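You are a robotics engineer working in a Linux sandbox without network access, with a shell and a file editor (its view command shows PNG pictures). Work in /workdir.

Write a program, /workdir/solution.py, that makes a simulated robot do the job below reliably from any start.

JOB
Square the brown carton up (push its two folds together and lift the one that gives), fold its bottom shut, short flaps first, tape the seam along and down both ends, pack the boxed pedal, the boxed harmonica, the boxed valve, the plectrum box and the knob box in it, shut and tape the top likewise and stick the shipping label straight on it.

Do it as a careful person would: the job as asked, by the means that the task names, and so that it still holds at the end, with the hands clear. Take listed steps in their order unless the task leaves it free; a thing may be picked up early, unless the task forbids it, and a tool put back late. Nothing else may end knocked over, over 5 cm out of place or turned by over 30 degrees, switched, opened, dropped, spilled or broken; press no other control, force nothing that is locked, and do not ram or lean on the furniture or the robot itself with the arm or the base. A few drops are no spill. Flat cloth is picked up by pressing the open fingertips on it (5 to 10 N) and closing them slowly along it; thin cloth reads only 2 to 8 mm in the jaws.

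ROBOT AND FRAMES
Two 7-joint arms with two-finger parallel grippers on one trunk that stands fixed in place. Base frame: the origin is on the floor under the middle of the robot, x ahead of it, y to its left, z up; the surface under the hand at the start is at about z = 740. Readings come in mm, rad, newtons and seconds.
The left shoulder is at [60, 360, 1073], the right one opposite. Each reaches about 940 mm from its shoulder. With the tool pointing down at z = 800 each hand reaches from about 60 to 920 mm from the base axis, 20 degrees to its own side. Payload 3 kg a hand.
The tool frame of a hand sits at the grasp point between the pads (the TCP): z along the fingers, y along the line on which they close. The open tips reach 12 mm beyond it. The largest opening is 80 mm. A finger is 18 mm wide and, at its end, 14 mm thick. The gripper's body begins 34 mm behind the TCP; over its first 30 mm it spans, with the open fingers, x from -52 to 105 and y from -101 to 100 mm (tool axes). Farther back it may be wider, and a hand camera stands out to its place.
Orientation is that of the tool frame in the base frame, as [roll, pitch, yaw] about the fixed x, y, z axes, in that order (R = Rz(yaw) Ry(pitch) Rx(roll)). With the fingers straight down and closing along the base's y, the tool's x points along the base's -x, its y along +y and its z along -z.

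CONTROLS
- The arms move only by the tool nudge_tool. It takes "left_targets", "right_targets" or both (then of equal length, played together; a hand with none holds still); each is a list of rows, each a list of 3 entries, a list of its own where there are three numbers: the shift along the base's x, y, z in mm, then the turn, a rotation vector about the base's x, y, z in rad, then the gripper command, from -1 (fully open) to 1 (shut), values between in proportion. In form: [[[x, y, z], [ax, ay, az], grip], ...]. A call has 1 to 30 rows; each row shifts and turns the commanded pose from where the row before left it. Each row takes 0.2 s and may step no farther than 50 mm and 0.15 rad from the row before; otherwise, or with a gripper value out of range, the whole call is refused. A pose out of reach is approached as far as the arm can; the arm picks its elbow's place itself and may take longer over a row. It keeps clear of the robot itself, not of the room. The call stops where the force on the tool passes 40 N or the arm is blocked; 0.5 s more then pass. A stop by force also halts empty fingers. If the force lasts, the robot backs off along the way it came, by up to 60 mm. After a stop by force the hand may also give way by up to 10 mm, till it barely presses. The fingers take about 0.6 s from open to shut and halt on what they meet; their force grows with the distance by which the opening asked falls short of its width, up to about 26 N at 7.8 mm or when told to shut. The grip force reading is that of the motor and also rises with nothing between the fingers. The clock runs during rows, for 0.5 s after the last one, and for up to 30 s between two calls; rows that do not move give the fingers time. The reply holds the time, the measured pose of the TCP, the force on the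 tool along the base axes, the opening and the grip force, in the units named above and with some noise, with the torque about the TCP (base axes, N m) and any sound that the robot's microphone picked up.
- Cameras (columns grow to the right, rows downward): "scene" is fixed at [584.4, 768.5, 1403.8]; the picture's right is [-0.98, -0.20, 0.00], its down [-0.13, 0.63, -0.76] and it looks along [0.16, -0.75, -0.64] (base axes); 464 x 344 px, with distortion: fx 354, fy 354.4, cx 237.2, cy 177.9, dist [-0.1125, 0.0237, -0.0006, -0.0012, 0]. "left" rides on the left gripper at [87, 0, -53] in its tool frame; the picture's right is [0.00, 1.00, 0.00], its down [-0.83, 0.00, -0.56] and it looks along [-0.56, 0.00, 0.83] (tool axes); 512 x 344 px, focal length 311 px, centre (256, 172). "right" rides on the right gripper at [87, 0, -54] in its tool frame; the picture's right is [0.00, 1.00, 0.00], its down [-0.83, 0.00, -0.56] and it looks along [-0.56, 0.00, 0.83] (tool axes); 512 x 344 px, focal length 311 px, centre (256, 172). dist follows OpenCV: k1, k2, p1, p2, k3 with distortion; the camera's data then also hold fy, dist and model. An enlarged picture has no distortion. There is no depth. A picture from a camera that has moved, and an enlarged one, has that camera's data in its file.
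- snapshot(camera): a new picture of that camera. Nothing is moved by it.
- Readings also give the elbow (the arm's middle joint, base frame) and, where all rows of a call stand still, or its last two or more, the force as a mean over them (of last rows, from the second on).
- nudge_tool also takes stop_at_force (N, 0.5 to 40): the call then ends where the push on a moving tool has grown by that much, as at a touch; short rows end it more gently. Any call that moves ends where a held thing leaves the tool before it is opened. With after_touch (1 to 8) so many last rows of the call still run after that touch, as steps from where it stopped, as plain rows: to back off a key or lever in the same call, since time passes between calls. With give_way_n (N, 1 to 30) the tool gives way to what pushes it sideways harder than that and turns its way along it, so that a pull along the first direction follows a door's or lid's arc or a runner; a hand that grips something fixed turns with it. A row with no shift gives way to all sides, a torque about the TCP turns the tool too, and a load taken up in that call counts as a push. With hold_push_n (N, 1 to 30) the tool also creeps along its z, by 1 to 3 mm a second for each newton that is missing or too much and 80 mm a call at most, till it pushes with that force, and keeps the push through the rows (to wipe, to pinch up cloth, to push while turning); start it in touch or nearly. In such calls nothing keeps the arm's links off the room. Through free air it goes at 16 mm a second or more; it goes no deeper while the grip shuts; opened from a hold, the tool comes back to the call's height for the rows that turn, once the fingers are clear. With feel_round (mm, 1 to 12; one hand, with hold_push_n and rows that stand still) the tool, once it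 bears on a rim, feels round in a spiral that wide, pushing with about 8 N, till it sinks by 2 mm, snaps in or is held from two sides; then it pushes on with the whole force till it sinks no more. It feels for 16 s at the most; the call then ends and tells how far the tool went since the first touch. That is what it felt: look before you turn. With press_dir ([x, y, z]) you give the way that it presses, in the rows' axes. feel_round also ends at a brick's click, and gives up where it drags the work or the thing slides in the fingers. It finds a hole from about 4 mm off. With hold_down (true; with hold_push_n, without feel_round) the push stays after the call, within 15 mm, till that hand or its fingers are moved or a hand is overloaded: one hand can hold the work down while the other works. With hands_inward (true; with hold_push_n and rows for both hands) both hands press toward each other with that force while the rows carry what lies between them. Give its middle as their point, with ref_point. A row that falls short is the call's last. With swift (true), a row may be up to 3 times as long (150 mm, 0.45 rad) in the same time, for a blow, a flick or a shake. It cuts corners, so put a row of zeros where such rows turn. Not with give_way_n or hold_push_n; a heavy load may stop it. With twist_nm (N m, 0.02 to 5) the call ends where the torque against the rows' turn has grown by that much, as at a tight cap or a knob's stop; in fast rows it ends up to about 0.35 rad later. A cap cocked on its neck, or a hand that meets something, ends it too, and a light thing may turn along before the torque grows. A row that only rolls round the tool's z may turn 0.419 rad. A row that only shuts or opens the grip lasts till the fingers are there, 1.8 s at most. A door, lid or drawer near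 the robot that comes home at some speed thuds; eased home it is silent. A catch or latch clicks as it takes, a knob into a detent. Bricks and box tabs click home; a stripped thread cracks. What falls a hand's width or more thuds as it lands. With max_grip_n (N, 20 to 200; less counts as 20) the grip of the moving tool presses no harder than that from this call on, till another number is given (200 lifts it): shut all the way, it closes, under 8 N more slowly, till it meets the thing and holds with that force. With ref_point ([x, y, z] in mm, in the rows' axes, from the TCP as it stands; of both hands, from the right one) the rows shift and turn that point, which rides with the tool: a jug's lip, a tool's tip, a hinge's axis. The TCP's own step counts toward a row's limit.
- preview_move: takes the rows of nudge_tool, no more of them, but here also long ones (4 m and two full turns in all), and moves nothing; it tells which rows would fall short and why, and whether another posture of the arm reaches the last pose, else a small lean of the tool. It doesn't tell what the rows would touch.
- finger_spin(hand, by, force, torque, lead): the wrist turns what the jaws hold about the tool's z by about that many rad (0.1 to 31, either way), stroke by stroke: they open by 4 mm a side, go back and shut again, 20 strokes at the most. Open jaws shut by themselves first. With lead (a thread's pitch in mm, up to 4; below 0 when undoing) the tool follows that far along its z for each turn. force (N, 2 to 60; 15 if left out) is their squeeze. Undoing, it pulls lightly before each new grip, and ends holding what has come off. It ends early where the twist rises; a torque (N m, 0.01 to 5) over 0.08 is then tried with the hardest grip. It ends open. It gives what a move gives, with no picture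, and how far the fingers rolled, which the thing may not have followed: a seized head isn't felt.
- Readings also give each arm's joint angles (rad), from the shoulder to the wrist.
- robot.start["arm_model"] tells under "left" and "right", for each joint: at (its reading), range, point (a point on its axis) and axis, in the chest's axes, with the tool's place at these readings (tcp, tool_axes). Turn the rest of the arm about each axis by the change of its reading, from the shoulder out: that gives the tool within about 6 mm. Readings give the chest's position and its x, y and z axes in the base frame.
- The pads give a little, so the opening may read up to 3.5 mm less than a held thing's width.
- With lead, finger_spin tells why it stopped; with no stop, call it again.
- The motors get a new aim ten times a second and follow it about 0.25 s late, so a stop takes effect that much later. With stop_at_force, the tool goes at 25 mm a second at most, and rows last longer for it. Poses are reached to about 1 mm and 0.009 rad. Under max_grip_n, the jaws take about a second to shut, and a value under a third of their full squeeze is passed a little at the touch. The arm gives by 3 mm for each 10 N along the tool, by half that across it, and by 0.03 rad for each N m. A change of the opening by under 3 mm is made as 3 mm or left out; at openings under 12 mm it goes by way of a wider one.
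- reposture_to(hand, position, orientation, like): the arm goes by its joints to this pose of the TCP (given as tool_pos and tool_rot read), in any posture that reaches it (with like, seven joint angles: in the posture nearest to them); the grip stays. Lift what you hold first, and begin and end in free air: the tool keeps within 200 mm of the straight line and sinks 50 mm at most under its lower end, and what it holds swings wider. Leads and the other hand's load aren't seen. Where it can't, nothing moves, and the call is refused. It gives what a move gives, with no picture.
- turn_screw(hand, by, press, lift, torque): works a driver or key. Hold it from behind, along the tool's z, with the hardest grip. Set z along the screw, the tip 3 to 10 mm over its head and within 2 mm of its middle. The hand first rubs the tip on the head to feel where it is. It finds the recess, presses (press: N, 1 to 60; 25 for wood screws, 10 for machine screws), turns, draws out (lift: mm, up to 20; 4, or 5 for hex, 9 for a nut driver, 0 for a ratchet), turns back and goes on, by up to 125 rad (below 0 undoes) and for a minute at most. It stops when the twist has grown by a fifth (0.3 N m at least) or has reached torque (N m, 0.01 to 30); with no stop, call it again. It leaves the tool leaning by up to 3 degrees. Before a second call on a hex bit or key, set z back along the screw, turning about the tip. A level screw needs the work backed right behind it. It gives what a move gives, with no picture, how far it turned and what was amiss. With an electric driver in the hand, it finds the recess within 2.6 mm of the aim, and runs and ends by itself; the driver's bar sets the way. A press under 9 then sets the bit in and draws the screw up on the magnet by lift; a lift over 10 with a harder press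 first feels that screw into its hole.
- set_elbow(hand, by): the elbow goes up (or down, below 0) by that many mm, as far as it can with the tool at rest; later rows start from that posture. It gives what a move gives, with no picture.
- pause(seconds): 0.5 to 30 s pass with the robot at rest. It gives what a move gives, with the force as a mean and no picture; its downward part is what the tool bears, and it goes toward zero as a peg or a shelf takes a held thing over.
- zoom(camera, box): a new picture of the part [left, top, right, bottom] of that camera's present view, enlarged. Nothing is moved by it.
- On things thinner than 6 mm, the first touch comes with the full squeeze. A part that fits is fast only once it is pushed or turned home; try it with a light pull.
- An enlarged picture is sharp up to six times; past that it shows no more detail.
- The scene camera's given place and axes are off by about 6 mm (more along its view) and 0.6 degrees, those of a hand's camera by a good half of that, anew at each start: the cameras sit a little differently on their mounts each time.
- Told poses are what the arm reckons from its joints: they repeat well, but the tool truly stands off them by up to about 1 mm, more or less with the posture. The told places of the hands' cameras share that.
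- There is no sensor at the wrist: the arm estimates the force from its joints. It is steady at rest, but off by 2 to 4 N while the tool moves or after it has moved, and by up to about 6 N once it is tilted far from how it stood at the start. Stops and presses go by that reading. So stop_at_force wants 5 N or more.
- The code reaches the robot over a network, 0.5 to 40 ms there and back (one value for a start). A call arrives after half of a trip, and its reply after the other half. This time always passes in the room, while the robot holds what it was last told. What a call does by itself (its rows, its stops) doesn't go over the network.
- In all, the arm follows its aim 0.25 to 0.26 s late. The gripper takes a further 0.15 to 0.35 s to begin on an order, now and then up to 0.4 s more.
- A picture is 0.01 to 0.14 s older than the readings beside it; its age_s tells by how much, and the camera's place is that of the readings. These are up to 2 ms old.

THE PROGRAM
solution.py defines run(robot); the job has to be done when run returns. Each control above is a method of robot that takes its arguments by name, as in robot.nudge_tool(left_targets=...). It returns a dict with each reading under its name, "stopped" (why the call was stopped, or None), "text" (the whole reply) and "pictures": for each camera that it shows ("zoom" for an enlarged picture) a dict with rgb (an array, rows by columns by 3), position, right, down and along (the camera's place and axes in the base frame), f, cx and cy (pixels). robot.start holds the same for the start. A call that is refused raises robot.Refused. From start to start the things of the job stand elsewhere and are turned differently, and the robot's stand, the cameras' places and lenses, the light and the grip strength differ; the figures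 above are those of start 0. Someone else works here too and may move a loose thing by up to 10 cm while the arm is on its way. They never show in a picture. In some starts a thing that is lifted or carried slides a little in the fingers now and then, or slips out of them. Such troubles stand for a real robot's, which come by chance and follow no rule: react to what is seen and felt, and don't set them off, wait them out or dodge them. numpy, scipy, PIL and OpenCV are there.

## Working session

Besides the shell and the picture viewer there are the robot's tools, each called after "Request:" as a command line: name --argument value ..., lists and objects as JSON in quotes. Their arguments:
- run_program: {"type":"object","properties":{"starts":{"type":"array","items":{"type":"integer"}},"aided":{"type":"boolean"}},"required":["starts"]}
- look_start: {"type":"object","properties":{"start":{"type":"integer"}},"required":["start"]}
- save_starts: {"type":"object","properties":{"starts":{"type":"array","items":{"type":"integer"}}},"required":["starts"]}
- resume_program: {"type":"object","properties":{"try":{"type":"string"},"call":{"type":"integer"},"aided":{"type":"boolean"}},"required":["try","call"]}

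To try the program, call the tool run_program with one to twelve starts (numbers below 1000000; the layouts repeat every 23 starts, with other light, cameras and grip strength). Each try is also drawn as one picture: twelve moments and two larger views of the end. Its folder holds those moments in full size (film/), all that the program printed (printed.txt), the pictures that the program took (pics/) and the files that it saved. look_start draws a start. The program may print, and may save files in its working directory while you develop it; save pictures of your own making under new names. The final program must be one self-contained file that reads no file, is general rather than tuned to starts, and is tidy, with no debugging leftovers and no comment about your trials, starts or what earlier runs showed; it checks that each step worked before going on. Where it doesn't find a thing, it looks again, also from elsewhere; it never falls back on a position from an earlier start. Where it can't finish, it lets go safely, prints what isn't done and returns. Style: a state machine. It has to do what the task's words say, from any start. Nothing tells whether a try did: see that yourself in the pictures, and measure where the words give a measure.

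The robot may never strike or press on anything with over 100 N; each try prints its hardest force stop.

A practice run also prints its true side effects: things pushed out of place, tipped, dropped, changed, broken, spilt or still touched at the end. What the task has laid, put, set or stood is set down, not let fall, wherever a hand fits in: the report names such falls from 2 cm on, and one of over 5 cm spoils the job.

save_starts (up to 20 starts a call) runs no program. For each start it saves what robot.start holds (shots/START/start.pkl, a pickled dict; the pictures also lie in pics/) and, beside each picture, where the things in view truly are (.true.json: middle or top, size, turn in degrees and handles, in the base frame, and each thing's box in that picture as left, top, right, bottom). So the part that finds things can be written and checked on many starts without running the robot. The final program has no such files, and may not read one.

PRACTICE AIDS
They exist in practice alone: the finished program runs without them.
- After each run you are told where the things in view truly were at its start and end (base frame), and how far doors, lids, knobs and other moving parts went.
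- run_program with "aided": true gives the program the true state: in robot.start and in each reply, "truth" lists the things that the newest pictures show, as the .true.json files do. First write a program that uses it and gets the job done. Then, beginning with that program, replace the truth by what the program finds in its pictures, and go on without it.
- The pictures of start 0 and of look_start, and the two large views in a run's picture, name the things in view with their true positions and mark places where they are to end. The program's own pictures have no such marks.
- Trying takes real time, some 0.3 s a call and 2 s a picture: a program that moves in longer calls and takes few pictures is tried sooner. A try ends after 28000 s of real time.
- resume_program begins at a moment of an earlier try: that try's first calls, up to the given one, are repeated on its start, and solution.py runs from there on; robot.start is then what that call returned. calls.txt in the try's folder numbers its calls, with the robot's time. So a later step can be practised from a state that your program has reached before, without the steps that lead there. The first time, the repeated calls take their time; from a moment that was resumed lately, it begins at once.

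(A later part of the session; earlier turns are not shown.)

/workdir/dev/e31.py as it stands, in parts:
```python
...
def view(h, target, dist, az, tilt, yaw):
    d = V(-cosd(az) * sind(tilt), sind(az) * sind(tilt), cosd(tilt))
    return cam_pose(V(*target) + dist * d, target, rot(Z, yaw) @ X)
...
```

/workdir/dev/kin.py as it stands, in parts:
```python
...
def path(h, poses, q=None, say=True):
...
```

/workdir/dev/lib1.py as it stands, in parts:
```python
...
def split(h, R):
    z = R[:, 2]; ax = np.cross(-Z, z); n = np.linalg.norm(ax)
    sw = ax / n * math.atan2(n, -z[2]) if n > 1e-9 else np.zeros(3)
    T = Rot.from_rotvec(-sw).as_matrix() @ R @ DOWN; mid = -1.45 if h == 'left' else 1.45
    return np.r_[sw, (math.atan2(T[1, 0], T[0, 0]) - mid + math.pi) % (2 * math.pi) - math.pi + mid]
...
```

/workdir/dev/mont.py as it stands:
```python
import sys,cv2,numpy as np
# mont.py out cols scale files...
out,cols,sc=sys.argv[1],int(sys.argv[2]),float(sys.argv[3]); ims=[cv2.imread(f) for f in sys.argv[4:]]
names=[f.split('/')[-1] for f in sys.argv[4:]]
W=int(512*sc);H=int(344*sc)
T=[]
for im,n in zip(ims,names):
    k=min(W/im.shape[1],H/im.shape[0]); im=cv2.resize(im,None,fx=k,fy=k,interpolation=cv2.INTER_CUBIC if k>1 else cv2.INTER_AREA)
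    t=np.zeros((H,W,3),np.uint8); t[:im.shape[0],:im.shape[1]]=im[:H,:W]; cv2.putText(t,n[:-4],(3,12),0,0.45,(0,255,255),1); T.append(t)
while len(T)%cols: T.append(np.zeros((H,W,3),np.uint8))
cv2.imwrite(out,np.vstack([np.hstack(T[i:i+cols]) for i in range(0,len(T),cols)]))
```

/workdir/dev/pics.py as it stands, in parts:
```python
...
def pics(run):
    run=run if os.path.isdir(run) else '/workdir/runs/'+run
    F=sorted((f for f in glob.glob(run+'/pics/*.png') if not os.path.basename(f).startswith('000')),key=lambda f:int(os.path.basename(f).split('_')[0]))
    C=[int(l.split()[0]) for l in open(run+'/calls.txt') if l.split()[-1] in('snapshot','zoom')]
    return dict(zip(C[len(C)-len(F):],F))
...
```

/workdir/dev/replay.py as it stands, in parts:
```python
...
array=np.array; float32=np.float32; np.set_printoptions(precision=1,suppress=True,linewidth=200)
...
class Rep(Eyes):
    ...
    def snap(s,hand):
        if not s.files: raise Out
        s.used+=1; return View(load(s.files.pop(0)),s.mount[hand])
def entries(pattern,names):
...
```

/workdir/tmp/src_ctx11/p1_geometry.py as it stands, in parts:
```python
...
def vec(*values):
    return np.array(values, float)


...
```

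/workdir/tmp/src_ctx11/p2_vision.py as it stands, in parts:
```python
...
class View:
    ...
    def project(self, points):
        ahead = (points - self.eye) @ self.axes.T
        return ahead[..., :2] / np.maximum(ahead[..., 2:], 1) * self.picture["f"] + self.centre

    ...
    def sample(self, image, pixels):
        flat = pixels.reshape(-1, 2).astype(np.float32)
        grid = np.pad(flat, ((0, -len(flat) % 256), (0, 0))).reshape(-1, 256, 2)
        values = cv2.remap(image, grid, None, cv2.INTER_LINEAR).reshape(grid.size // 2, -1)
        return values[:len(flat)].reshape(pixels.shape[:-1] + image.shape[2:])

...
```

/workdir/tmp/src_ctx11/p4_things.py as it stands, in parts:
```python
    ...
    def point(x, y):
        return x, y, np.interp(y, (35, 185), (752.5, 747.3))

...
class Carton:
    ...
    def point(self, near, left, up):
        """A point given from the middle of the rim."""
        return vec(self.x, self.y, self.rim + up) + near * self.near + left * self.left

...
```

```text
Not done: tape the top, stick the label on

start 16: the program ran to its end; ended at 1241 s after 587 calls; force stops 0; side effects: none; picture: runs/068_start16/film.png
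truly, at the start (base frame, mm): brown carton middle [664.0, -42.0, 742.0], turned -95.0 degrees; boxed pedal middle [866.0, 195.0, 764.0], turned -92.0 degrees; brown carton inside top [620.0, -38.0, 818.0], turned -95.0 degrees; boxed harmonica middle [786.0, 199.0, 757.0], turned -92.0 degrees; boxed valve middle [716.0, 202.0, 759.0], turned -92.0 degrees; plectrum box middle [648.0, 247.0, 756.0], turned -92.0 degrees; knob box middle [644.0, 163.0, 758.0], turned -92.0 degrees; shipping label middle [736.0, -565.0, 815.0], turned -82.0 degrees; brown carton back bottom flap middle [563.0, -184.0, 751.0], turned to 0.0 degrees (shut 90.0, open 0.0); brown carton back wall middle [651.0, -191.0, 751.0], turned to 178.0 degrees (shut 90.0, open 0.0); brown carton front bottom flap middle [576.0, -34.0, 742.0], turned to 0.0 degrees (shut 90.0, open 0.0); brown carton left bottom flap middle [583.0, 0.0, 748.0], turned to 0.0 degrees (shut 90.0, open 0.0); brown carton left wall middle [667.0, -7.0, 748.0], turned to 2.0 degrees (shut 90.0, open 0.0); brown carton back top flap middle [740.0, -199.0, 751.0], turned to 0.0 degrees (shut 90.0, open 0.0); brown carton front top flap middle [753.0, -50.0, 742.0], turned to 0.0 degrees (shut 90.0, open 0.0); brown carton left top flap middle [752.0, -14.0, 748.0], turned to 0.0 degrees (shut 90.0, open 0.0)
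truly, at the end (base frame, mm): brown carton middle [664.0, -155.0, 866.0], turned -4.0 degrees; boxed pedal middle [866.0, 195.0, 764.0], turned -92.0 degrees; brown carton inside top [669.0, -78.0, 911.0], turned -4.0 degrees; boxed harmonica middle [786.0, 199.0, 757.0], turned -92.0 degrees; boxed valve middle [716.0, 202.0, 759.0], turned -92.0 degrees; shipping label middle [736.0, -565.0, 815.0], turned -82.0 degrees; brown carton front bottom flap middle [666.0, -117.0, 917.0], turned to 90.2 degrees (shut 90.0, open 0.0); cress seedling middle [500.0, -770.0, 913.0], turned 80.0 degrees; red tape gun middle [714.0, -389.0, 769.0], turned -7.0 degrees; brown carton left bottom flap middle [593.0, -72.0, 913.0], turned to 90.0 degrees (shut 90.0, open 0.0); brown carton left wall middle [555.0, -71.0, 866.0], turned to 91.7 degrees (shut 90.0, open 0.0); label feeder middle [762.0, -561.0, 777.0], turned -82.0 degrees; brown carton front top flap middle [664.0, -154.0, 778.0], turned to 0.9 degrees (shut 90.0, open 0.0); kitchen scale middle [880.0, 550.0, 889.0], turned -90.0 degrees; brown carton right bottom flap middle [740.0, -84.0, 913.0], turned to 90.0 degrees (shut 90.0, open 0.0); brown carton back bottom flap middle [666.0, -39.0, 917.0], turned to 90.3 degrees (shut 90.0, open 0.0)
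truly, parts that move: brown carton back bottom flap turns from 90 (shut) to 0 (open) degrees: 0 at the start, -93.2 to 90.3 on the way, 90.3 at the end; brown carton back wall turns from 90 (shut) to 0 (open) degrees: 178 at the start, 45 to 178 on the way, 88.3 at the end; brown carton front bottom flap turns from 90 (shut) to 0 (open) degrees: 0 at the start, -94.2 to 90.3 on the way, 90.2 at the end; brown carton left bottom flap turns from 90 (shut) to 0 (open) degrees: 0 at the start, 0 to 148.2 on the way, 90 at the end; brown carton left wall turns from 90 (shut) to 0 (open) degrees: 2 at the start, 2 to 135 on the way, 91.7 at the end; brown carton back top flap turns from 90 (shut) to 0 (open) degrees: 0 at the start, -1.1 to 1.3 on the way, 0.5 at the end; brown carton front top flap turns from 90 (shut) to 0 (open) degrees: 0 at the start, 0 to 2.7 on the way, 0.9 at the end; brown carton left top flap turns from 90 (shut) to 0 (open) degrees: 0 at the start, 0 to 0 on the way, 0 at the end
Not done: tape the bottom, turn the carton upright, pack the boxed pedal, pack the boxed harmonica, pack the boxed valve, pack the plectrum box, pack the knob box, fold the top, tape the top, stick the label on

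start 17: the program ran to its end; ended at 1559 s after 706 calls; force stops 0; side effects: none; picture: runs/068_start17/film.png
truly, at the start (base frame, mm): brown carton middle [700.0, 20.0, 742.0], turned -90.0 degrees; boxed pedal middle [824.0, 274.0, 764.0], turned -89.0 degrees; brown carton inside top [655.0, 20.0, 818.0], turned -90.0 degrees; boxed harmonica middle [744.0, 273.0, 757.0], turned -89.0 degrees; boxed valve middle [674.0, 273.0, 759.0], turned -89.0 degrees; plectrum box middle [604.0, 314.0, 756.0], turned -89.0 degrees; knob box middle [604.0, 230.0, 758.0], turned -89.0 degrees; shipping label middle [724.0, -500.0, 815.0], turned -90.0 degrees; brown carton back bottom flap middle [611.0, -130.0, 751.0], turned to 0.0 degrees (shut 90.0, open 0.0); brown carton back wall middle [700.0, -130.0, 751.0], turned to 178.0 degrees (shut 90.0, open 0.0); kitchen scale tare button middle [794.0, 545.0, 899.0], slid to -0.0 (shut 0.0, open 2.0); red tape gun middle [720.0, -340.0, 769.0], turned 0.0 degrees; goods board middle [714.0, 273.0, 744.0], turned -89.0 degrees; brown carton back top flap middle [789.0, -130.0, 751.0], turned to 0.0 degrees (shut 90.0, open 0.0); brown carton front bottom flap middle [611.0, 20.0, 742.0], turned to 0.0 degrees (shut 90.0, open 0.0); brown carton left bottom flap middle [615.0, 55.0, 748.0], turned to 0.0 degrees (shut 90.0, open 0.0)
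truly, at the end (base frame, mm): brown carton middle [654.0, -96.0, 792.0], turned 174.0 degrees; shipping label middle [662.0, 16.0, 845.0], turned -97.0 degrees; kitchen scale tare button middle [794.0, 545.0, 899.0], slid to -0.0 (shut 0.0, open 2.0); red tape gun middle [708.0, -337.0, 769.0], turned 0.0 degrees; label feeder middle [750.0, -500.0, 777.0], turned -90.0 degrees; goods board middle [714.0, 273.0, 744.0], turned -89.0 degrees
truly, parts that move: brown carton back bottom flap turns from 90 (shut) to 0 (open) degrees: 0 at the start, -93.5 to 90.3 on the way, 90 at the end; brown carton back wall turns from 90 (shut) to 0 (open) degrees: 178 at the start, 45 to 178 on the way, 88.8 at the end; kitchen scale tare button slides from 0 (shut) to 2 (open) mm: -0 at the start, -0 to -0 on the way, -0 at the end; brown carton back top flap turns from 90 (shut) to 0 (open) degrees: 0 at the start, -92.8 to 90.4 on the way, 90.3 at the end; brown carton front bottom flap turns from 90 (shut) to 0 (open) degrees: 0 at the start, -94.4 to 90.3 on the way, 90 at the end; brown carton left bottom flap turns from 90 (shut) to 0 (open) degrees: 0 at the start, -0.2 to 150.3 on the way, 89.7 at the end; brown carton left wall turns from 90 (shut) to 0 (open) degrees: 2 at the start, 2 to 135 on the way, 91.2 at the end; brown carton left top flap turns from 90 (shut) to 0 (open) degrees: 0 at the start, -70.2 to 141.6 on the way, 90 at the end
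The carton is packed, taped and labelled.

start 18: the program ran to its end; ended at 1634 s after 760 calls; force stops 0; side effects: none; picture: runs/068_start18/film.png
truly, at the start (base frame, mm): brown carton middle [722.0, 60.0, 742.0], turned -96.0 degrees; boxed pedal middle [824.0, 299.0, 764.0], turned -88.0 degrees; brown carton inside top [678.0, 65.0, 818.0], turned -96.0 degrees; boxed harmonica middle [744.0, 296.0, 757.0], turned -88.0 degrees; boxed valve middle [674.0, 294.0, 759.0], turned -88.0 degrees; plectrum box middle [603.0, 334.0, 756.0], turned -88.0 degrees; knob box middle [605.0, 250.0, 758.0], turned -88.0 degrees; shipping label middle [778.0, -458.0, 815.0], turned -75.0 degrees; brown carton back bottom flap middle [618.0, -79.0, 751.0], turned to 0.0 degrees (shut 90.0, open 0.0); brown carton back wall middle [706.0, -89.0, 751.0], turned to 178.0 degrees (shut 90.0, open 0.0); red tape gun middle [727.0, -288.0, 769.0], turned 1.0 degrees; brown carton back top flap middle [794.0, -98.0, 751.0], turned to 0.0 degrees (shut 90.0, open 0.0); goods board middle [714.0, 295.0, 744.0], turned -88.0 degrees; brown carton front bottom flap middle [634.0, 70.0, 742.0], turned to 0.0 degrees (shut 90.0, open 0.0); brown carton left bottom flap middle [642.0, 104.0, 748.0], turned to 0.0 degrees (shut 90.0, open 0.0); brown carton left wall middle [726.0, 95.0, 748.0], turned to 2.0 degrees (shut 90.0, open 0.0)
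truly, at the end (base frame, mm): brown carton middle [654.0, -92.0, 792.0], turned 174.0 degrees; shipping label middle [778.0, -458.0, 815.0], turned -75.0 degrees; cress seedling middle [500.0, -670.0, 913.0], turned 80.0 degrees; goods board middle [714.0, 295.0, 744.0], turned -88.0 degrees; moisture meter middle [169.0, -668.0, 873.0], turned 170.0 degrees; red tape gun middle [725.0, -286.0, 769.0], turned 1.0 degrees; label feeder middle [803.0, -452.0, 777.0], turned -75.0 degrees; heated propagator warmth selector middle [700.0, -771.0, 894.0], turned to 0.0 degrees (shut 0.0, open 150.0)
truly, parts that move: brown carton back bottom flap turns from 90 (shut) to 0 (open) degrees: 0 at the start, -93.2 to 90.3 on the way, 90 at the end; brown carton back wall turns from 90 (shut) to 0 (open) degrees: 178 at the start, 45 to 178 on the way, 88.8 at the end; brown carton back top flap turns from 90 (shut) to 0 (open) degrees: 0 at the start, -93.1 to 90.4 on the way, 90.3 at the end; brown carton front bottom flap turns from 90 (shut) to 0 (open) degrees: 0 at the start, -93.1 to 90.3 on the way, 90 at the end; brown carton left bottom flap turns from 90 (shut) to 0 (open) degrees: 0 at the start, -0.2 to 150.7 on the way, 89.7 at the end; brown carton left wall turns from 90 (shut) to 0 (open) degrees: 2 at the start, 2 to 135 on the way, 91.2 at the end; heated propagator warmth selector turns from 0 (shut) to 150 (open) degrees: 0 at the start, 0 to 0 on the way, 0 at the end; brown carton front top flap turns from 90 (shut) to 0 (open) degrees: 0 at the start, -92.8 to 90.4 on the way, 90.3 at the end
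stow: stopped in row 3 (left hand): the held thing left the tool; the commanded pose is now the measured one
take_gun: the carton is not to be seen as it should stand
take_gun: the carton is not to be seen as it should stand
take_gun: the carton is not to be seen as it should stand
Not done: tape the top, stick the label on

start 20: the program ran to its end; ended at 1624 s after 747 calls; force stops 0; side effects: none; picture: runs/068_start20/film.png
truly, at the start (base frame, mm): brown carton middle [696.0, 12.0, 742.0], turned -91.0 degrees; boxed pedal middle [846.0, 236.0, 764.0], turned -91.0 degrees; brown carton inside top [652.0, 12.0, 818.0], turned -91.0 degrees; boxed harmonica middle [766.0, 237.0, 757.0], turned -91.0 degrees; boxed valve middle [696.0, 238.0, 759.0], turned -91.0 degrees; plectrum box middle [626.0, 281.0, 756.0], turned -91.0 degrees; knob box middle [625.0, 197.0, 758.0], turned -91.0 degrees; shipping label middle [664.0, -522.0, 815.0], turned -76.0 degrees; goods board middle [736.0, 238.0, 744.0], turned -91.0 degrees; brown carton back bottom flap middle [606.0, -137.0, 751.0], turned to 0.0 degrees (shut 90.0, open 0.0); brown carton back wall middle [695.0, -138.0, 751.0], turned to 178.0 degrees (shut 90.0, open 0.0); brown carton front bottom flap middle [607.0, 13.0, 742.0], turned to 0.0 degrees (shut 90.0, open 0.0); brown carton left bottom flap middle [612.0, 48.0, 748.0], turned to 0.0 degrees (shut 90.0, open 0.0); brown carton left wall middle [697.0, 47.0, 748.0], turned to 2.0 degrees (shut 90.0, open 0.0); brown carton back top flap middle [784.0, -139.0, 751.0], turned to 0.0 degrees (shut 90.0, open 0.0); brown carton left top flap middle [782.0, 46.0, 748.0], turned to 0.0 degrees (shut 90.0, open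 0.0)
truly, at the end (base frame, mm): brown carton middle [657.0, -104.0, 792.0], turned 176.0 degrees; shipping label middle [685.0, 5.0, 845.0], turned -95.0 degrees; cress seedling middle [500.0, -720.0, 913.0], turned 80.0 degrees; label feeder middle [689.0, -515.0, 777.0], turned -76.0 degrees; red tape gun middle [731.0, -324.0, 769.0], turned -7.0 degrees; goods board middle [736.0, 238.0, 744.0], turned -91.0 degrees
truly, parts that move: brown carton back bottom flap turns from 90 (shut) to 0 (open) degrees: 0 at the start, -93.1 to 90.4 on the way, 90 at the end; brown carton back wall turns from 90 (shut) to 0 (open) degrees: 178 at the start, 45 to 178 on the way, 88.8 at the end; brown carton front bottom flap turns from 90 (shut) to 0 (open) degrees: 0 at the start, -94 to 90.4 on the way, 90 at the end; brown carton left bottom flap turns from 90 (shut) to 0 (open) degrees: 0 at the start, -0.1 to 151.2 on the way, 89.7 at the end; brown carton left wall turns from 90 (shut) to 0 (open) degrees: 2 at the start, 2 to 135 on the way, 91.2 at the end; brown carton back top flap turns from 90 (shut) to 0 (open) degrees: 0 at the start, -92.9 to 90.4 on the way, 90.3 at the end; brown carton left top flap turns from 90 (shut) to 0 (open) degrees: 0 at the start, -70.3 to 142.9 on the way, 90 at the end; brown carton front top flap turns from 90 (shut) to 0 (open) degrees: 0 at the start, -94 to 90.4 on the way, 90.3 at the end
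stow: stopped in row 1 (left hand): the held thing left the tool; the commanded pose is now the measured one
stow: stopped in row 7 (left hand): the held thing left the tool; the commanded pose is now the measured one
The carton is packed, taped and labelled.

start 22: the program ran to its end; ended at 1577 s after 721 calls; force stops 0; side effects: none; picture: runs/068_start22/film.png
truly, at the start (base frame, mm): brown carton middle [667.0, 78.0, 742.0], turned -86.0 degrees; boxed pedal middle [823.0, 297.0, 764.0], turned -90.0 degrees; brown carton inside top [623.0, 75.0, 818.0], turned -86.0 degrees; boxed harmonica middle [743.0, 297.0, 757.0], turned -90.0 degrees; boxed valve middle [673.0, 297.0, 759.0], turned -90.0 degrees; plectrum box middle [603.0, 339.0, 756.0], turned -90.0 degrees; knob box middle [604.0, 255.0, 758.0], turned -90.0 degrees; shipping label middle [695.0, -448.0, 815.0], turned -95.0 degrees; goods board middle [713.0, 297.0, 744.0], turned -90.0 degrees; kitchen scale tare button middle [794.0, 595.0, 899.0], slid to -0.0 (shut 0.0, open 2.0); brown carton left bottom flap middle [580.0, 108.0, 748.0], turned to 0.0 degrees (shut 90.0, open 0.0); brown carton left wall middle [665.0, 113.0, 748.0], turned to 2.0 degrees (shut 90.0, open 0.0); brown carton back bottom flap middle [588.0, -77.0, 751.0], turned to 0.0 degrees (shut 90.0, open 0.0); brown carton front bottom flap middle [578.0, 73.0, 742.0], turned to 0.0 degrees (shut 90.0, open 0.0); brown carton left top flap middle [750.0, 118.0, 748.0], turned to 0.0 degrees (shut 90.0, open 0.0); brown carton front top flap middle [756.0, 84.0, 742.0], turned to 0.0 degrees (shut 90.0, open 0.0)
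truly, at the end (base frame, mm): brown carton middle [652.0, -94.0, 792.0], turned 174.0 degrees; shipping label middle [672.0, 16.0, 845.0], turned -98.0 degrees; label feeder middle [721.0, -451.0, 777.0], turned -95.0 degrees; red tape gun middle [685.0, -282.0, 769.0], turned 0.0 degrees; goods board middle [713.0, 297.0, 744.0], turned -90.0 degrees
truly, parts that move: kitchen scale tare button slides from 0 (shut) to 2 (open) mm: -0 at the start, -0 to -0 on the way, -0 at the end; brown carton left bottom flap turns from 90 (shut) to 0 (open) degrees: 0 at the start, -0.3 to 151.2 on the way, 89.7 at the end; brown carton left wall turns from 90 (shut) to 0 (open) degrees: 2 at the start, 2 to 135 on the way, 91.8 at the end; brown carton back bottom flap turns from 90 (shut) to 0 (open) degrees: 0 at the start, -93.7 to 90.4 on the way, 90 at the end; brown carton front bottom flap turns from 90 (shut) to 0 (open) degrees: 0 at the start, -93.5 to 90.4 on the way, 90 at the end; brown carton left top flap turns from 90 (shut) to 0 (open) degrees: 0 at the start, -71.1 to 143.1 on the way, 90 at the end; brown carton front top flap turns from 90 (shut) to 0 (open) degrees: 0 at the start, -94.5 to 90.4 on the way, 90.3 at the end; brown carton back wall turns from 90 (shut) to 0 (open) degrees: 178 at the start, 45 to 178 on the way, 88.2 at the end
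The carton is packed, taped and labelled.
```

```bash
cd /workdir; grep -H "BAD\|tape_cover\|SETBACK" runs/068*/log.txt | sed 's/runs.068_start//; s/.log.txt://' | tr -s ' ' | cut -c1-130
```

```text
11 see carton 713,119,2.7,1.7 err -3.8,7.2,-0.3,3.9 BAD #89 x4
11 see tape_cover 1.0,1.0,1.0 #278 x2
11 see goods plectrum box 664,-25,816,85,2.2 err 1.4,0.9,0.8,0.5,-9.8 BAD #484 x2
11 see goods knob box 668,19,817,85,2.7 err 1.6,2.0,0.3,0.9,-8.3 BAD #516 x2
11 see tape_cover 1.0,1.0,1.0 #665 x2
11 see carton 661,44,1.1,90,90,90,90,1.9 err 1.9,26,0.1,-1.1,-4.5,-0.4,-0.3,0.7 BAD #676 x4
15 see carton 660,-15,-5.6,85,90,45,43,-1.9 err -3.9,0.4,0.4,-7.7,1.5,1.1,-0.4,-0.4 BAD #188 x2
15 see carton 660,-15,-5.7,86,90,45,43,-1.9 err -4.0,0.7,0.3,-6.9,1.3,1.5,-0.6,0.0 BAD #194 x2
15 see tape_cover 1.0,1.0,1.0 #282 x2
15 see goods plectrum box 659,-28,816,85,0.3 err 1.9,-0.0,1.1,1.1,-13 BAD #487 x2
15 see carton 661,6.5,-5.3,90,90,90,90,2.3 err 3.3,23,-0.3,-1.6,0.0,-0.3,-0.3,0.6 BAD #642 x2
15 see tape_cover 0.0,0.0,0.0 #648 x2
15 see carton 659,-17,-5.2,79,88,30,58,1.9 err 1.6,-0.5,-0.2,-12,-2.0,-60,-32,-0.5 BAD #675 x4
15 see carton 663,5.9,-4.9,90,90,90,90,2.3 err 1.8,24,0.1,-1.5,0.0,-0.3,-0.2,0.4 BAD #762 x2
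15 see tape_cover 0.0,0.0,0.0 #768 x2
15 see carton 661,-18,-4.7,80,82,30,59,2.5 err -1.0,-0.1,0.3,-11,-8.4,-60,-32,0.2 BAD #780 x4
15 see carton 666,5.2,-4.2,90,90,90,90,2.8 err 1.3,24,-0.2,-1.4,0.0,-0.3,-0.2,0.3 BAD #872 x4
15 see tape_cover 0.0,0.0,0.0 #884 x2
15 see carton FAIL true 664,-18,-4.0,91,90,90,90,2.8 BAD #895 x6
15SETBACK [910] take_gun: the carton is not to be seen as it should stand
16 see carton 657,-75,-6.2,7.9,88,48,46,-1.7 err -4.5,-0.4,-0.2,-82,-0.6,3.1,-0.1,0.3 BAD #179 x2
16 see tape_cover 1.0,1.0,0.5 #267 x2
16 see tape_cover 1.0,1.0,0.6 #366 x2
16 see tape_cover 1.0,1.0,0.6 #479 x2
16 see tape_cover 1.0,1.0,0.6 #578 x2
17 see carton 669,37,2.3,3.6 err 2.2,6.6,-0.7,5.7 BAD #75 x4
17 see tape_cover 1.0,1.0,0.9 #291 x2
17 see goods boxed harmonica 746,273,751,-90,0.7 err 2.2,-0.1,-6.3,-0.8,0.7 BAD #411 x2
17 see goods boxed harmonica 685,-8.8,785,81,0.6 err 1.4,0.2,-6.3,-0.7,0.6 BAD #431 x2
17 see goods boxed valve 676,270,746,-89,0.5 err 2.1,-3.0,-13,-0.4,0.5 BAD #443 x2
17 see goods plectrum box 606,315,750,-89,7.7 err 1.5,0.8,-5.7,0.0,7.7 BAD #478 x2
17 see goods plectrum box 666,-30,809,83,8.5 err 2.3,0.0,-6.9,1.3,-5.5 BAD #498 x2
17 see carton 663,-18,-7.2,82,89,44,45,1.4 err 1.3,1.7,-0.2,-10,1.1,0.6,0.1,0.1 BAD #569 x2
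17 see carton 663,-18,-7.1,82,89,44,45,1.5 err 1.2,1.8,-0.1,-10,1.2,0.2,0.1,0.1 BAD #575 x2
17 see tape_cover 1.0,1.0,0.9 #662 x2
18 see tape_cover 1.0,1.0,1.0 #264 x2
18SETBACK [396] stow: stopped in row 3 (left hand): the held thing left the tool; the commanded pose is now the measured one
18 see goods knob box 666,16,815,85,1.3 err 0.5,-1.4,-2.3,0.6,-9.7 BAD #529 x2
18 see carton 660,-15,-5.9,83,86,45,42,1.4 err 0.6,-0.6,0.1,-8.6,-1.2,0.1,-0.0,-0.6 BAD #568 x2
18 see carton 660,-15,-6.1,82,87,45,42,1.5 err 0.7,-0.6,-0.1,-9.7,-1.2,0.4,-0.1,0.1 BAD #574 x2
18 see carton 663,7.5,-5.5,90,90,90,90,2.2 err 1.2,23,0.5,-1.6,0.0,-0.3,-0.3,0.8 BAD #659 x2
18 see tape_cover 0.0,0.0,0.0 #665 x2
18 see carton FAIL true 662,-16,-6.0,92,90,90,90,2.2 BAD #692 x6
18SETBACK [707] take_gun: the carton is not to be seen as it should stand
18 see carton FAIL true 662,-16,-6.0,92,90,90,90,2.2 BAD #716 x6
18SETBACK [731] take_gun: the carton is not to be seen as it should stand
18 see carton FAIL true 662,-16,-6.0,92,90,90,90,2.2 BAD #739 x6
18SETBACK [754] take_gun: the carton is not to be seen as it should stand
2 see carton 672,32,2.1,5.7 err 4.0,11,0.1,7.9 BAD #76 x4
2 see carton 670,33,2.2,7.2 err 2.2,12,0.2,9.4 BAD #110 x2
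2 see tape_cover 1.0,1.0,1.0 #290 x2
2 see carton 666,-25,-5.4,81,89,46,46,1.6 err 2.5,0.5,0.6,-10,1.1,-0.1,0.4,-0.0 BAD #569 x2
2 see carton 666,-25,-5.6,81,89,47,46,1.9 err 3.0,0.5,0.4,-10,1.0,1.3,0.2,0.3 BAD #575 x2
2 see tape_cover 1.0,1.0,1.0 #665 x2
20 see tape_cover 1.0,1.0,0.9 #267 x2
20SETBACK [398] stow: stopped in row 1 (left hand): the held thing left the tool; the commanded pose is now the measured one
20 see goods plectrum box FAIL true 662,-40,815,83,12 BAD #496 x5
20SETBACK [528] stow: stopped in row 7 (left hand): the held thing left the tool; the commanded pose is now the measured one
20 see goods knob box 668,11,821,84,1.8 err -0.1,1.2,4.2,1.7,-8.2 BAD #565 x2
20 see tape_cover 1.0,1.0,0.9 #703 x2
22 see carton 661,84,1.7,5.7 err -4.4,10,-0.3,7.9 BAD #76 x4
22 see tape_cover 1.0,1.0,0.8 #294 x2
22 see goods knob box 666,15,818,86,3.5 err -0.9,0.9,1.1,1.7,-7.5 BAD #547 x2
22 see carton 659,-17,-6.0,82,89,46,45,1.8 err 1.5,0.6,0.0,-9.8,1.0,0.2,0.5,-0.1 BAD #591 x2
22 see tape_cover 1.0,1.0,0.8 #677 x2
3 see carton 658,-18,-5.8,7.4,90,49,45,-0.8 err -3.3,-0.5,0.2,-84,1.5,2.5,2.0,-0.8 BAD #210 x4
3 see carton 659,-18,-5.5,8.9,88,49,42,-2.0 err -2.5,-0.6,0.5,-82,-0.2,3.1,-1.2,-1.2 BAD #222 x2
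3 see tape_cover 1.0,1.0,0.8 #309 x2
3 see goods boxed valve FAIL true 648,-6.0,793,85,0.0 BAD #483 x4
3 see goods plectrum box 606,337,750,90,0.9 err 0.7,-0.3,-6.3,-0.0,0.9 BAD #501 x2
3 see goods plectrum box 672,-31,815,84,1.0 err 1.4,-0.8,0.5,-0.6,-7.0 BAD #521 x4
3 see tape_cover 1.0,1.0,0.8 #692 x2
3 see stuck_label FAIL true 667,15,-5.0 BAD #726 x2
3SETBACK [729] press_label: the label is not to be seen on the carton
3 see stuck_label FAIL true 668,15,-5.0 BAD #741 x2
3SETBACK [744] press_label: the label is not to be seen on the carton
3 see stuck_label FAIL true 668,15,-5.0 BAD #748 x2
3SETBACK [751] press_label: the label is not to be seen on the carton
3 see stuck_label FAIL true 668,15,-5.0 BAD #767 x2
3SETBACK [770] press_label: the label is not to be seen on the carton
5 see tape_cover 1.0,1.0,0.9 #283 x2
5 see carton 663,-17,-7.4,82,90,47,46,1.9 err 3.2,-0.7,-0.4,-7.7,1.9,1.4,0.5,0.3 BAD #562 x2
5 see carton 663,-17,-7.4,83,90,47,46,2.0 err 3.4,-0.8,-0.4,-6.9,2.1,1.7,0.5,0.1 BAD #568 x2
5 see tape_cover 1.0,1.0,0.9 #656 x2
5 see stuck_label FAIL true 667,17,-7.0 BAD #690 x2
5SETBACK [693] press_label: the label is not to be seen on the carton
8 see tape_cover 1.0,1.0,0.9 #262 x2
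8 see goods plectrum box 664,-34,819,82,0.7 err 1.4,-0.6,4.5,-0.7,-11 BAD #482 x2
8 see carton 662,-20,-6.9,83,89,47,44,2.4 err 1.6,-1.4,0.1,-6.8,0.6,1.6,0.3,0.7 BAD #554 x2
8 see carton FAIL true 663,-20,-6.0,90,90,90,90,2.8 BAD #642 x6
8SETBACK [657] check_tape: the carton is not to be seen as it should stand
8 see carton FAIL true 663,-20,-6.0,90,90,90,90,2.8 BAD #661 x6
8SETBACK [676] check_tape: the carton is not to be seen as it should stand
8 see carton FAIL true 663,-20,-6.0,90,90,90,90,2.8 BAD #681 x6
8SETBACK [696] check_tape: the carton is not to be seen as it should stand
8 see carton FAIL true 663,-20,-6.0,90,90,90,90,2.8 BAD #700 x6
8SETBACK [715] check_tape: the carton is not to be seen as it should stand
9 see carton 668,170,1.4,2.3 err -2.4,6.0,-0.6,4.5 BAD #94 x4
9SETBACK [206] tape: stopped in row 19 (right hand): the held thing left the tool; the commanded pose is now the measured one
9 see carton 661,18,-2.9,90,90,90,90,-1.1 err -1.2,0.2,0.1,-1.9,2.2,38,39,1.0 BAD #214 x2
9 see tape_cover 0.0,0.0,0.0 #220 x2
9 see gun FAIL BAD #228 x4
9SETBACK [237] tidy_gun: the tape gun is not to be seen lying on the table
9 see gun FAIL BAD #241 x4
9SETBACK [250] tidy_gun: the tape gun is not to be seen lying on the table
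9 see gun FAIL BAD #254 x4
9SETBACK [263] tidy_gun: the tape gun is not to be seen lying on the table
9 see gun FAIL BAD #267 x4
9SETBACK [276] tidy_gun: the tape gun is not to be seen lying on the table
9 see gun FAIL BAD #280 x4
9SETBACK [289] tidy_gun: the tape gun is not to be seen lying on the table
9 see gun FAIL BAD #293 x4
9SETBACK [302] tidy_gun: the tape gun is not to be seen lying on the table
9 see gun FAIL BAD #306 x4
9SETBACK [315] tidy_gun: the tape gun is not to be seen lying on the table
9 see gun FAIL BAD #319 x4
9SETBACK [328] tidy_gun: the tape gun is not to be seen lying on the table
```

```bash
cd /workdir && cat dev/pics.py dev/replay.py; python3 dev/pics.py runs/068_start8 2 1.2 642 645 && cp tmp/m.png tmp/m1.png && python3 dev/pics.py runs/068_start15 2 1.2 642 645 && cp tmp/m.png tmp/m2.png && python3 dev/mont.py tmp/m.png 1 1 tmp/m1.png tmp/m2.png
```

```text
"""pictures of a run by call number: pics(run) -> {call: path}; CLI: pics.py run cols scale call call ... -> tmp/m.png"""
import glob, sys, os, json, numpy as np
from PIL import Image
def pics(run):
    run=run if os.path.isdir(run) else '/workdir/runs/'+run
    F=sorted((f for f in glob.glob(run+'/pics/*.png') if not os.path.basename(f).startswith('000')),key=lambda f:int(os.path.basename(f).split('_')[0]))
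    C=[int(l.split()[0]) for l in open(run+'/calls.txt') if l.split()[-1] in('snapshot','zoom')]
    return dict(zip(C[len(C)-len(F):],F))
def load(path):
    d={k:np.array(v) if isinstance(v,list) else v for k,v in json.load(open(path[:-3]+'json')).items()}; d['rgb']=np.array(Image.open(path).convert('RGB')); return d
if __name__=='__main__':
    P=pics(sys.argv[1]); os.system('rm -f /workdir/tmp/m.png; python3 /workdir/dev/mont.py /workdir/tmp/m.png %s %s '%tuple(sys.argv[2:4])+' '.join(P[int(c)] for c in sys.argv[4:]))
"""replay.py name[,name] runglob [firstcall] : rerun vision offline"""
import glob, sys, time, os
sys.path.insert(0,'/workdir/dev'); from pics import pics, load
for f in sorted(glob.glob('/workdir/src/p*.py')): exec(compile(open(f).read(),f,'exec'))
array=np.array; float32=np.float32; np.set_printoptions(precision=1,suppress=True,linewidth=200)
src=open('/workdir/dev/tail2.py').read(); exec(src[src.index('def fmt'):src.index('def true_of')]); exec(src[src.index('def numbers'):src.index('def watch')])
class Out(Exception): pass
class Rep(Eyes):
    def look(s,hand,*a): return s.snap(hand)
    def snap(s,hand):
        if not s.files: raise Out
        s.used+=1; return View(load(s.files.pop(0)),s.mount[hand])
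def entries(pattern,names):
    for run in sorted(glob.glob('/workdir/runs/'+pattern)):
        if not os.path.exists(run+'/vision.txt'): continue
        P=pics(run); base=int(open(run+'/states.txt').read()[1:].split(',')[0])
        for l in open(run+'/vision.txt'):
            e=eval(l)
            if e['name'] in names and e['pics']:
                E=Rep(None); E.mount=e['mount']; E.brown=e['brown']; E.files=[P[c+base] for c,_ in e['pics'] if c+base in P]; E.used=0; e['run']=os.path.basename(run); e['call']=e['pics'][0][0]+base
                yield e,E
if __name__=='__main__':
    for e,E in entries(sys.argv[2],sys.argv[1].split(',')):
        if len(sys.argv)>3 and str(e['call']) not in sys.argv[3:]: continue
        t=time.process_time()
        try: got=getattr(E,e['name'])(*e['args']); r=numbers(got)
        except (Out,Setback): got=r=None
        err=None if r is None or e['truth'] is None else r-numbers(e['truth'])
        if err is not None and e['name']=='goods': err[3]=wrapped(err[3],180)
        if err is None or np.abs(err).max()>float(os.environ.get('TOL',0)) or E.used>2:
            print(e['run'],e['call'],e['name'],getattr(e['args'][0],'name',getattr(e['args'][0],'stance','')),'FAIL' if r is None else fmt(r),'' if err is None else 'err '+fmt(err),fmt(got[1]) if e['name']=='board' and got else '','pics',E.used,'%.1fs'%(time.process_time()-t),flush=True)
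```

View /workdir/tmp/m.png

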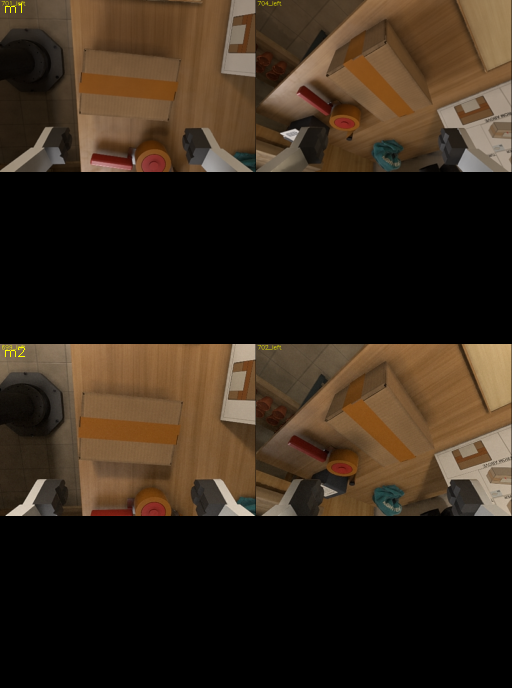

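```bash
cd /workdir && cat dev/mont.py; python3 - <<'E'
import sys; sys.path.insert(0,'dev')
from pics import pics
import os
f=[pics('068_start3')[726],pics('068_start5')[690],pics('068_start16')[267],pics('068_start16')[270],pics('068_start16')[581],pics('068_start2')[293]]
os.system('python3 dev/mont.py tmp/m.png 2 1 '+' '.join(f))
E
```

```text
import sys,cv2,numpy as np
# mont.py out cols scale files...
out,cols,sc=sys.argv[1],int(sys.argv[2]),float(sys.argv[3]); ims=[cv2.imread(f) for f in sys.argv[4:]]
names=[f.split('/')[-1] for f in sys.argv[4:]]
W=int(512*sc);H=int(344*sc)
T=[]
for im,n in zip(ims,names):
    k=min(W/im.shape[1],H/im.shape[0]); im=cv2.resize(im,None,fx=k,fy=k,interpolation=cv2.INTER_CUBIC if k>1 else cv2.INTER_AREA)
    t=np.zeros((H,W,3),np.uint8); t[:im.shape[0],:im.shape[1]]=im[:H,:W]; cv2.putText(t,n[:-4],(3,12),0,0.45,(0,255,255),1); T.append(t)
while len(T)%cols: T.append(np.zeros((H,W,3),np.uint8))
cv2.imwrite(out,np.vstack([np.hstack(T[i:i+cols]) for i in range(0,len(T),cols)]))
```

View /workdir/tmp/m.png

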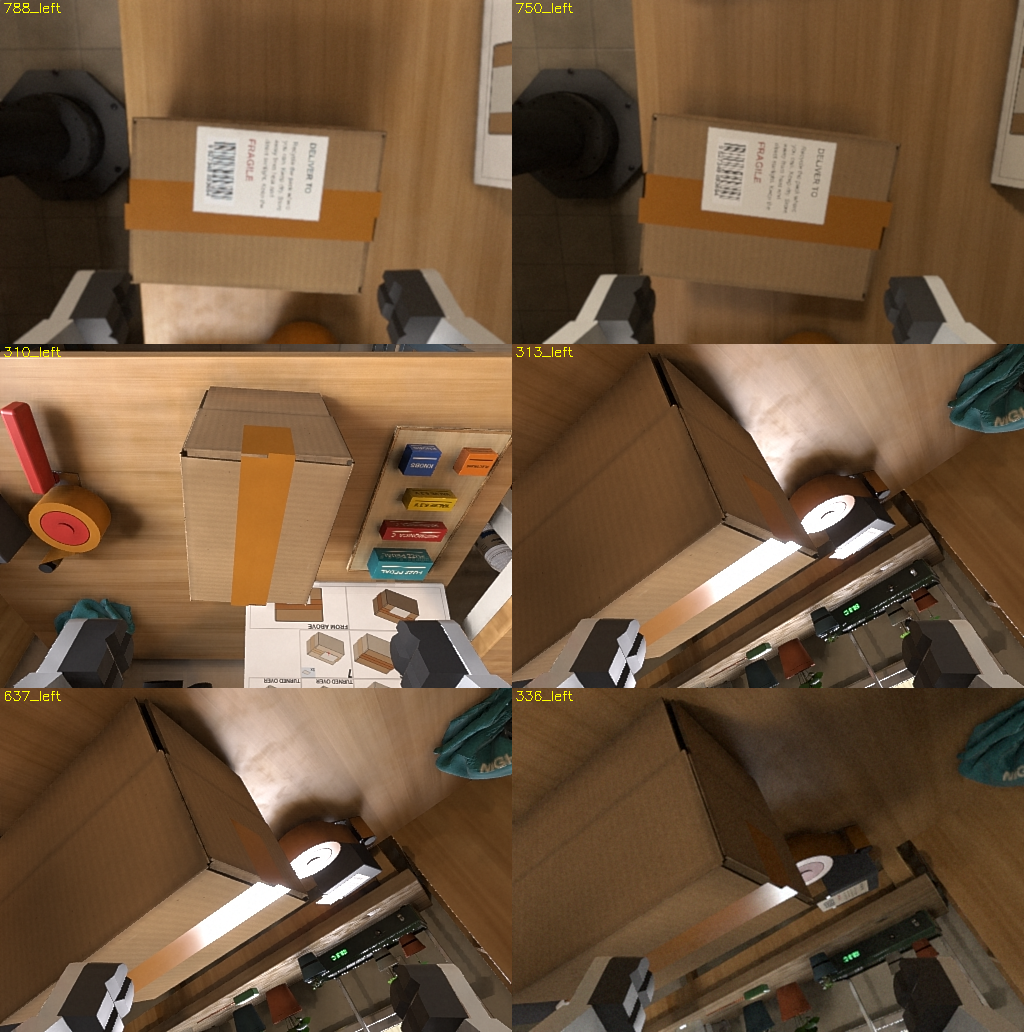

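```bash
cd /workdir && cat > tmp/t1.py <<'E'
import sys; sys.argv=['x']
exec(open('/workdir/dev/replay.py').read().split("if __name__")[0])
T=[]
for e,E in list(entries('062*',['tape_cover']))+list(entries('068*',['tape_cover'])):
    c=e['args'][0]; a=E.snap('left'); b=E.snap('left')
    g=vec(*itertools.product(np.arange(0,-100,-2),np.arange(78,-79,-2)))
    row=[]
    for v,n in((b,-113.5),):
        P=c.point(n,0,0)+g[:,:1]*Z+g[:,1:]*c.left
        px=v.project(P); im=v.sample(v.picture['rgb'].astype(np.float32),px).reshape(50,79,3)
        t=v.sample(cv2.blur(v.channels[...,2],(3,3))/2,px).reshape(50,79); t=t-np.median(t[:,3:16])
        row+=[np.clip(im*1.5,0,255),np.clip(128+t*400,0,255)[...,None].repeat(3,2)]
    im=np.ascontiguousarray(np.hstack(row).astype(np.uint8)[...,::-1]); cv2.putText(im,e['run'][2:].replace('_start','/')+' %d'%e['call'],(1,47),0,.3,(0,255,255),1); T.append(im)
while len(T)%6: T.append(T[0]*0)
cv2.imwrite('tmp/m.png',cv2.resize(np.vstack([np.hstack(T[i:i+6]) for i in range(0,len(T),6)]),None,fx=1.4,fy=1.4))
E
python3 tmp/t1.py
```

```text
(no output)
```

View /workdir/tmp/m.png

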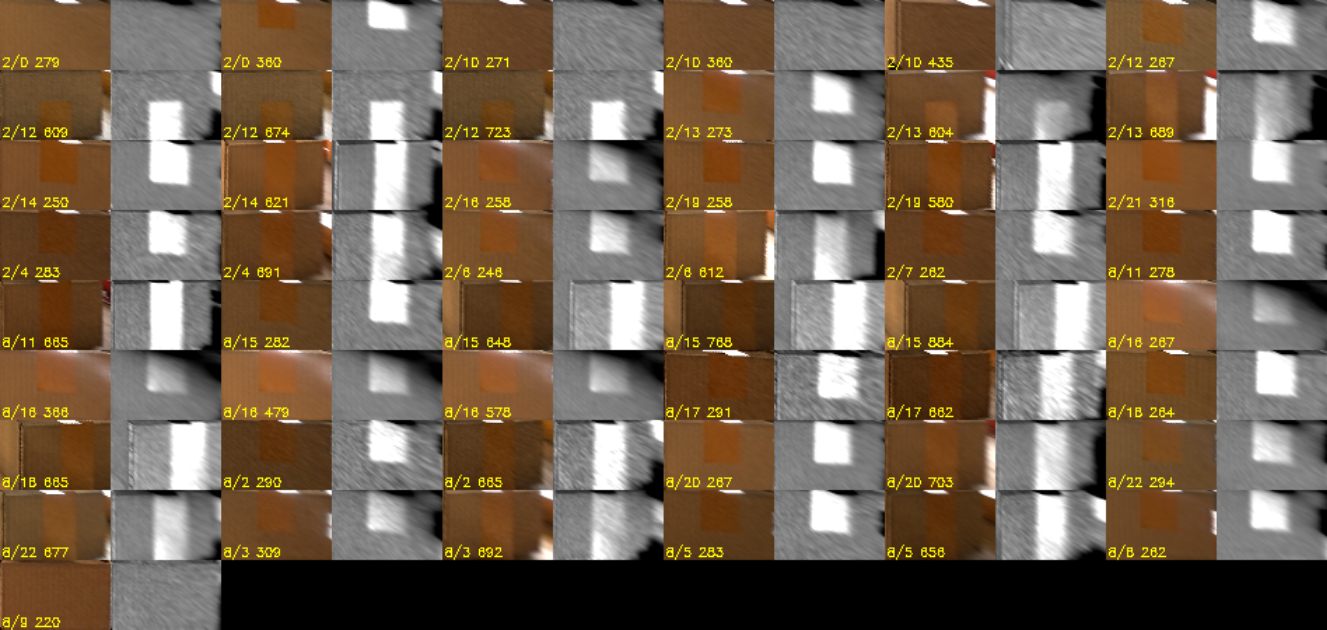

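```bash
cd /workdir && cat > tmp/t2.py <<'E'
import sys; sys.argv=['x']
exec(open('/workdir/dev/replay.py').read().split("if __name__")[0])
def steps(view,spots,c):
    blue=cv2.blur(view.channels[...,2],(3,3))/2
    prof=view.sample(blue,view.project(spots[:,None]+np.arange(54,-14,-2)[:,None]*c.left))   # 34 samples
    st=np.array([prof[:,k+9:k+17].mean(1)-prof[:,k:k+8].mean(1) for k in range(0,16)])
    return st[np.median(st,axis=1).argmax()]
for e,E in list(entries('062*',['tape_cover']))+list(entries('068*',['tape_cover'])):
    c=e['args'][0]; a=E.snap('left'); b=E.snap('left')
    s=[steps(a,np.linspace(c.point(-108, 0, 2), c.point(108, 0, 2), 36),c),steps(a,np.linspace(c.point(113.5, 0, -10), c.point(113.5, 0, -38), 8),c),steps(b,np.linspace(c.point(-113.5, 0, -10), c.point(-113.5, 0, -38), 8),c)]
    print(e['run'],e['call'],*['[%.2f %.2f %.2f]'%(x.min(),np.percentile(x,25),np.median(x)) for x in s])
E
python3 tmp/t2.py
```

```text
062_start0 279 [0.44 0.46 0.47] [0.43 0.43 0.43] [-0.01 0.00 0.01]
062_start0 360 [0.44 0.44 0.45] [0.42 0.44 0.44] [0.26 0.48 0.53]
062_start10 271 [0.41 0.42 0.43] [-0.01 -0.00 0.00] [-0.01 -0.00 0.01]
062_start10 360 [0.42 0.43 0.43] [-0.02 -0.01 0.00] [-0.02 -0.00 0.00]
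062_start10 435 [0.22 0.26 0.27] [-0.01 -0.00 0.00] [-0.02 -0.00 0.01]
062_start12 267 [0.30 0.41 0.41] [0.50 0.51 0.52] [0.27 0.29 0.30]
062_start12 609 [-0.25 0.02 0.04] [-0.01 0.00 0.00] [-0.01 -0.00 0.01]
062_start12 674 [-0.27 0.02 0.04] [-0.01 -0.01 0.01] [-0.01 0.00 0.01]
062_start12 723 [-0.24 0.01 0.03] [-0.02 -0.00 0.01] [-0.02 0.01 0.01]
062_start13 273 [0.42 0.51 0.51] [0.45 0.46 0.47] [0.27 0.32 0.34]
062_start13 604 [0.42 0.51 0.52] [0.39 0.39 0.39] [-0.02 -0.01 -0.01]
062_start13 689 [0.41 0.52 0.53] [0.40 0.41 0.42] [0.08 0.10 0.11]
062_start14 250 [0.45 0.46 0.47] [0.46 0.47 0.47] [0.51 0.52 0.53]
062_start14 621 [0.42 0.47 0.48] [0.46 0.46 0.46] [0.36 0.39 0.40]
062_start16 258 [0.51 0.56 0.57] [0.53 0.54 0.55] [0.10 0.14 0.19]
062_start19 258 [0.39 0.44 0.46] [0.45 0.46 0.46] [0.38 0.44 0.46]
062_start19 580 [0.44 0.46 0.48] [0.39 0.40 0.41] [0.33 0.37 0.42]
062_start21 316 [0.13 0.41 0.43] [0.49 0.49 0.50] [0.33 0.35 0.37]
062_start4 283 [0.42 0.51 0.52] [0.51 0.51 0.51] [0.35 0.37 0.38]
062_start4 691 [0.46 0.52 0.53] [0.44 0.45 0.47] [0.36 0.39 0.41]
062_start6 246 [0.24 0.43 0.45] [0.54 0.54 0.56] [0.18 0.22 0.25]
062_start6 612 [0.42 0.45 0.47] [0.49 0.50 0.51] [0.11 0.19 0.20]
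062_start7 262 [0.16 0.46 0.47] [0.48 0.49 0.51] [0.26 0.32 0.33]
068_start11 278 [0.37 0.47 0.48] [0.46 0.48 0.48] [0.44 0.44 0.46]
068_start11 665 [0.41 0.45 0.48] [0.41 0.42 0.43] [0.49 0.51 0.52]
068_start15 282 [0.42 0.44 0.45] [0.47 0.47 0.48] [0.35 0.38 0.39]
068_start15 648 [0.26 0.28 0.28] [0.28 0.29 0.29] [0.07 0.09 0.09]
068_start15 768 [0.25 0.27 0.27] [0.25 0.27 0.28] [0.06 0.08 0.08]
068_start15 884 [0.25 0.27 0.27] [0.26 0.29 0.29] [0.03 0.03 0.04]
068_start16 267 [0.48 0.56 0.57] [0.55 0.56 0.56] [0.02 0.07 0.10]
068_start16 366 [0.45 0.55 0.56] [0.55 0.56 0.56] [0.03 0.08 0.11]
068_start16 479 [0.44 0.55 0.56] [0.54 0.55 0.55] [0.05 0.10 0.15]
068_start16 578 [0.45 0.56 0.57] [0.56 0.56 0.56] [0.03 0.08 0.10]
068_start17 291 [0.45 0.47 0.49] [0.54 0.55 0.58] [0.29 0.31 0.34]
068_start17 662 [0.36 0.45 0.48] [0.47 0.48 0.49] [0.22 0.29 0.31]
068_start18 264 [0.44 0.46 0.46] [0.50 0.53 0.53] [0.36 0.39 0.40]
068_start18 665 [0.27 0.28 0.29] [0.27 0.27 0.28] [0.03 0.04 0.05]
068_start2 290 [0.41 0.45 0.48] [0.51 0.54 0.55] [0.29 0.30 0.33]
068_start2 665 [0.38 0.45 0.47] [0.46 0.47 0.48] [0.34 0.38 0.40]
068_start20 267 [0.25 0.43 0.44] [0.53 0.53 0.53] [0.36 0.37 0.37]
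068_start20 703 [0.39 0.44 0.44] [0.45 0.46 0.47] [0.22 0.23 0.25]
068_start22 294 [0.42 0.43 0.44] [0.51 0.52 0.52] [0.17 0.20 0.23]
068_start22 677 [0.34 0.46 0.47] [0.46 0.48 0.49] [0.09 0.18 0.20]
068_start3 309 [0.54 0.55 0.56] [0.51 0.52 0.52] [0.14 0.18 0.20]
068_start3 692 [0.48 0.55 0.56] [0.46 0.47 0.48] [0.14 0.17 0.18]
068_start5 283 [0.46 0.48 0.49] [0.50 0.51 0.52] [0.37 0.38 0.39]
068_start5 656 [0.41 0.46 0.49] [0.47 0.47 0.48] [0.34 0.35 0.36]
068_start8 262 [0.49 0.49 0.50] [0.50 0.52 0.52] [0.28 0.31 0.33]
068_start9 220 [-0.36 -0.31 0.01] [-0.01 -0.00 0.00] [-0.01 -0.00 0.01]
```

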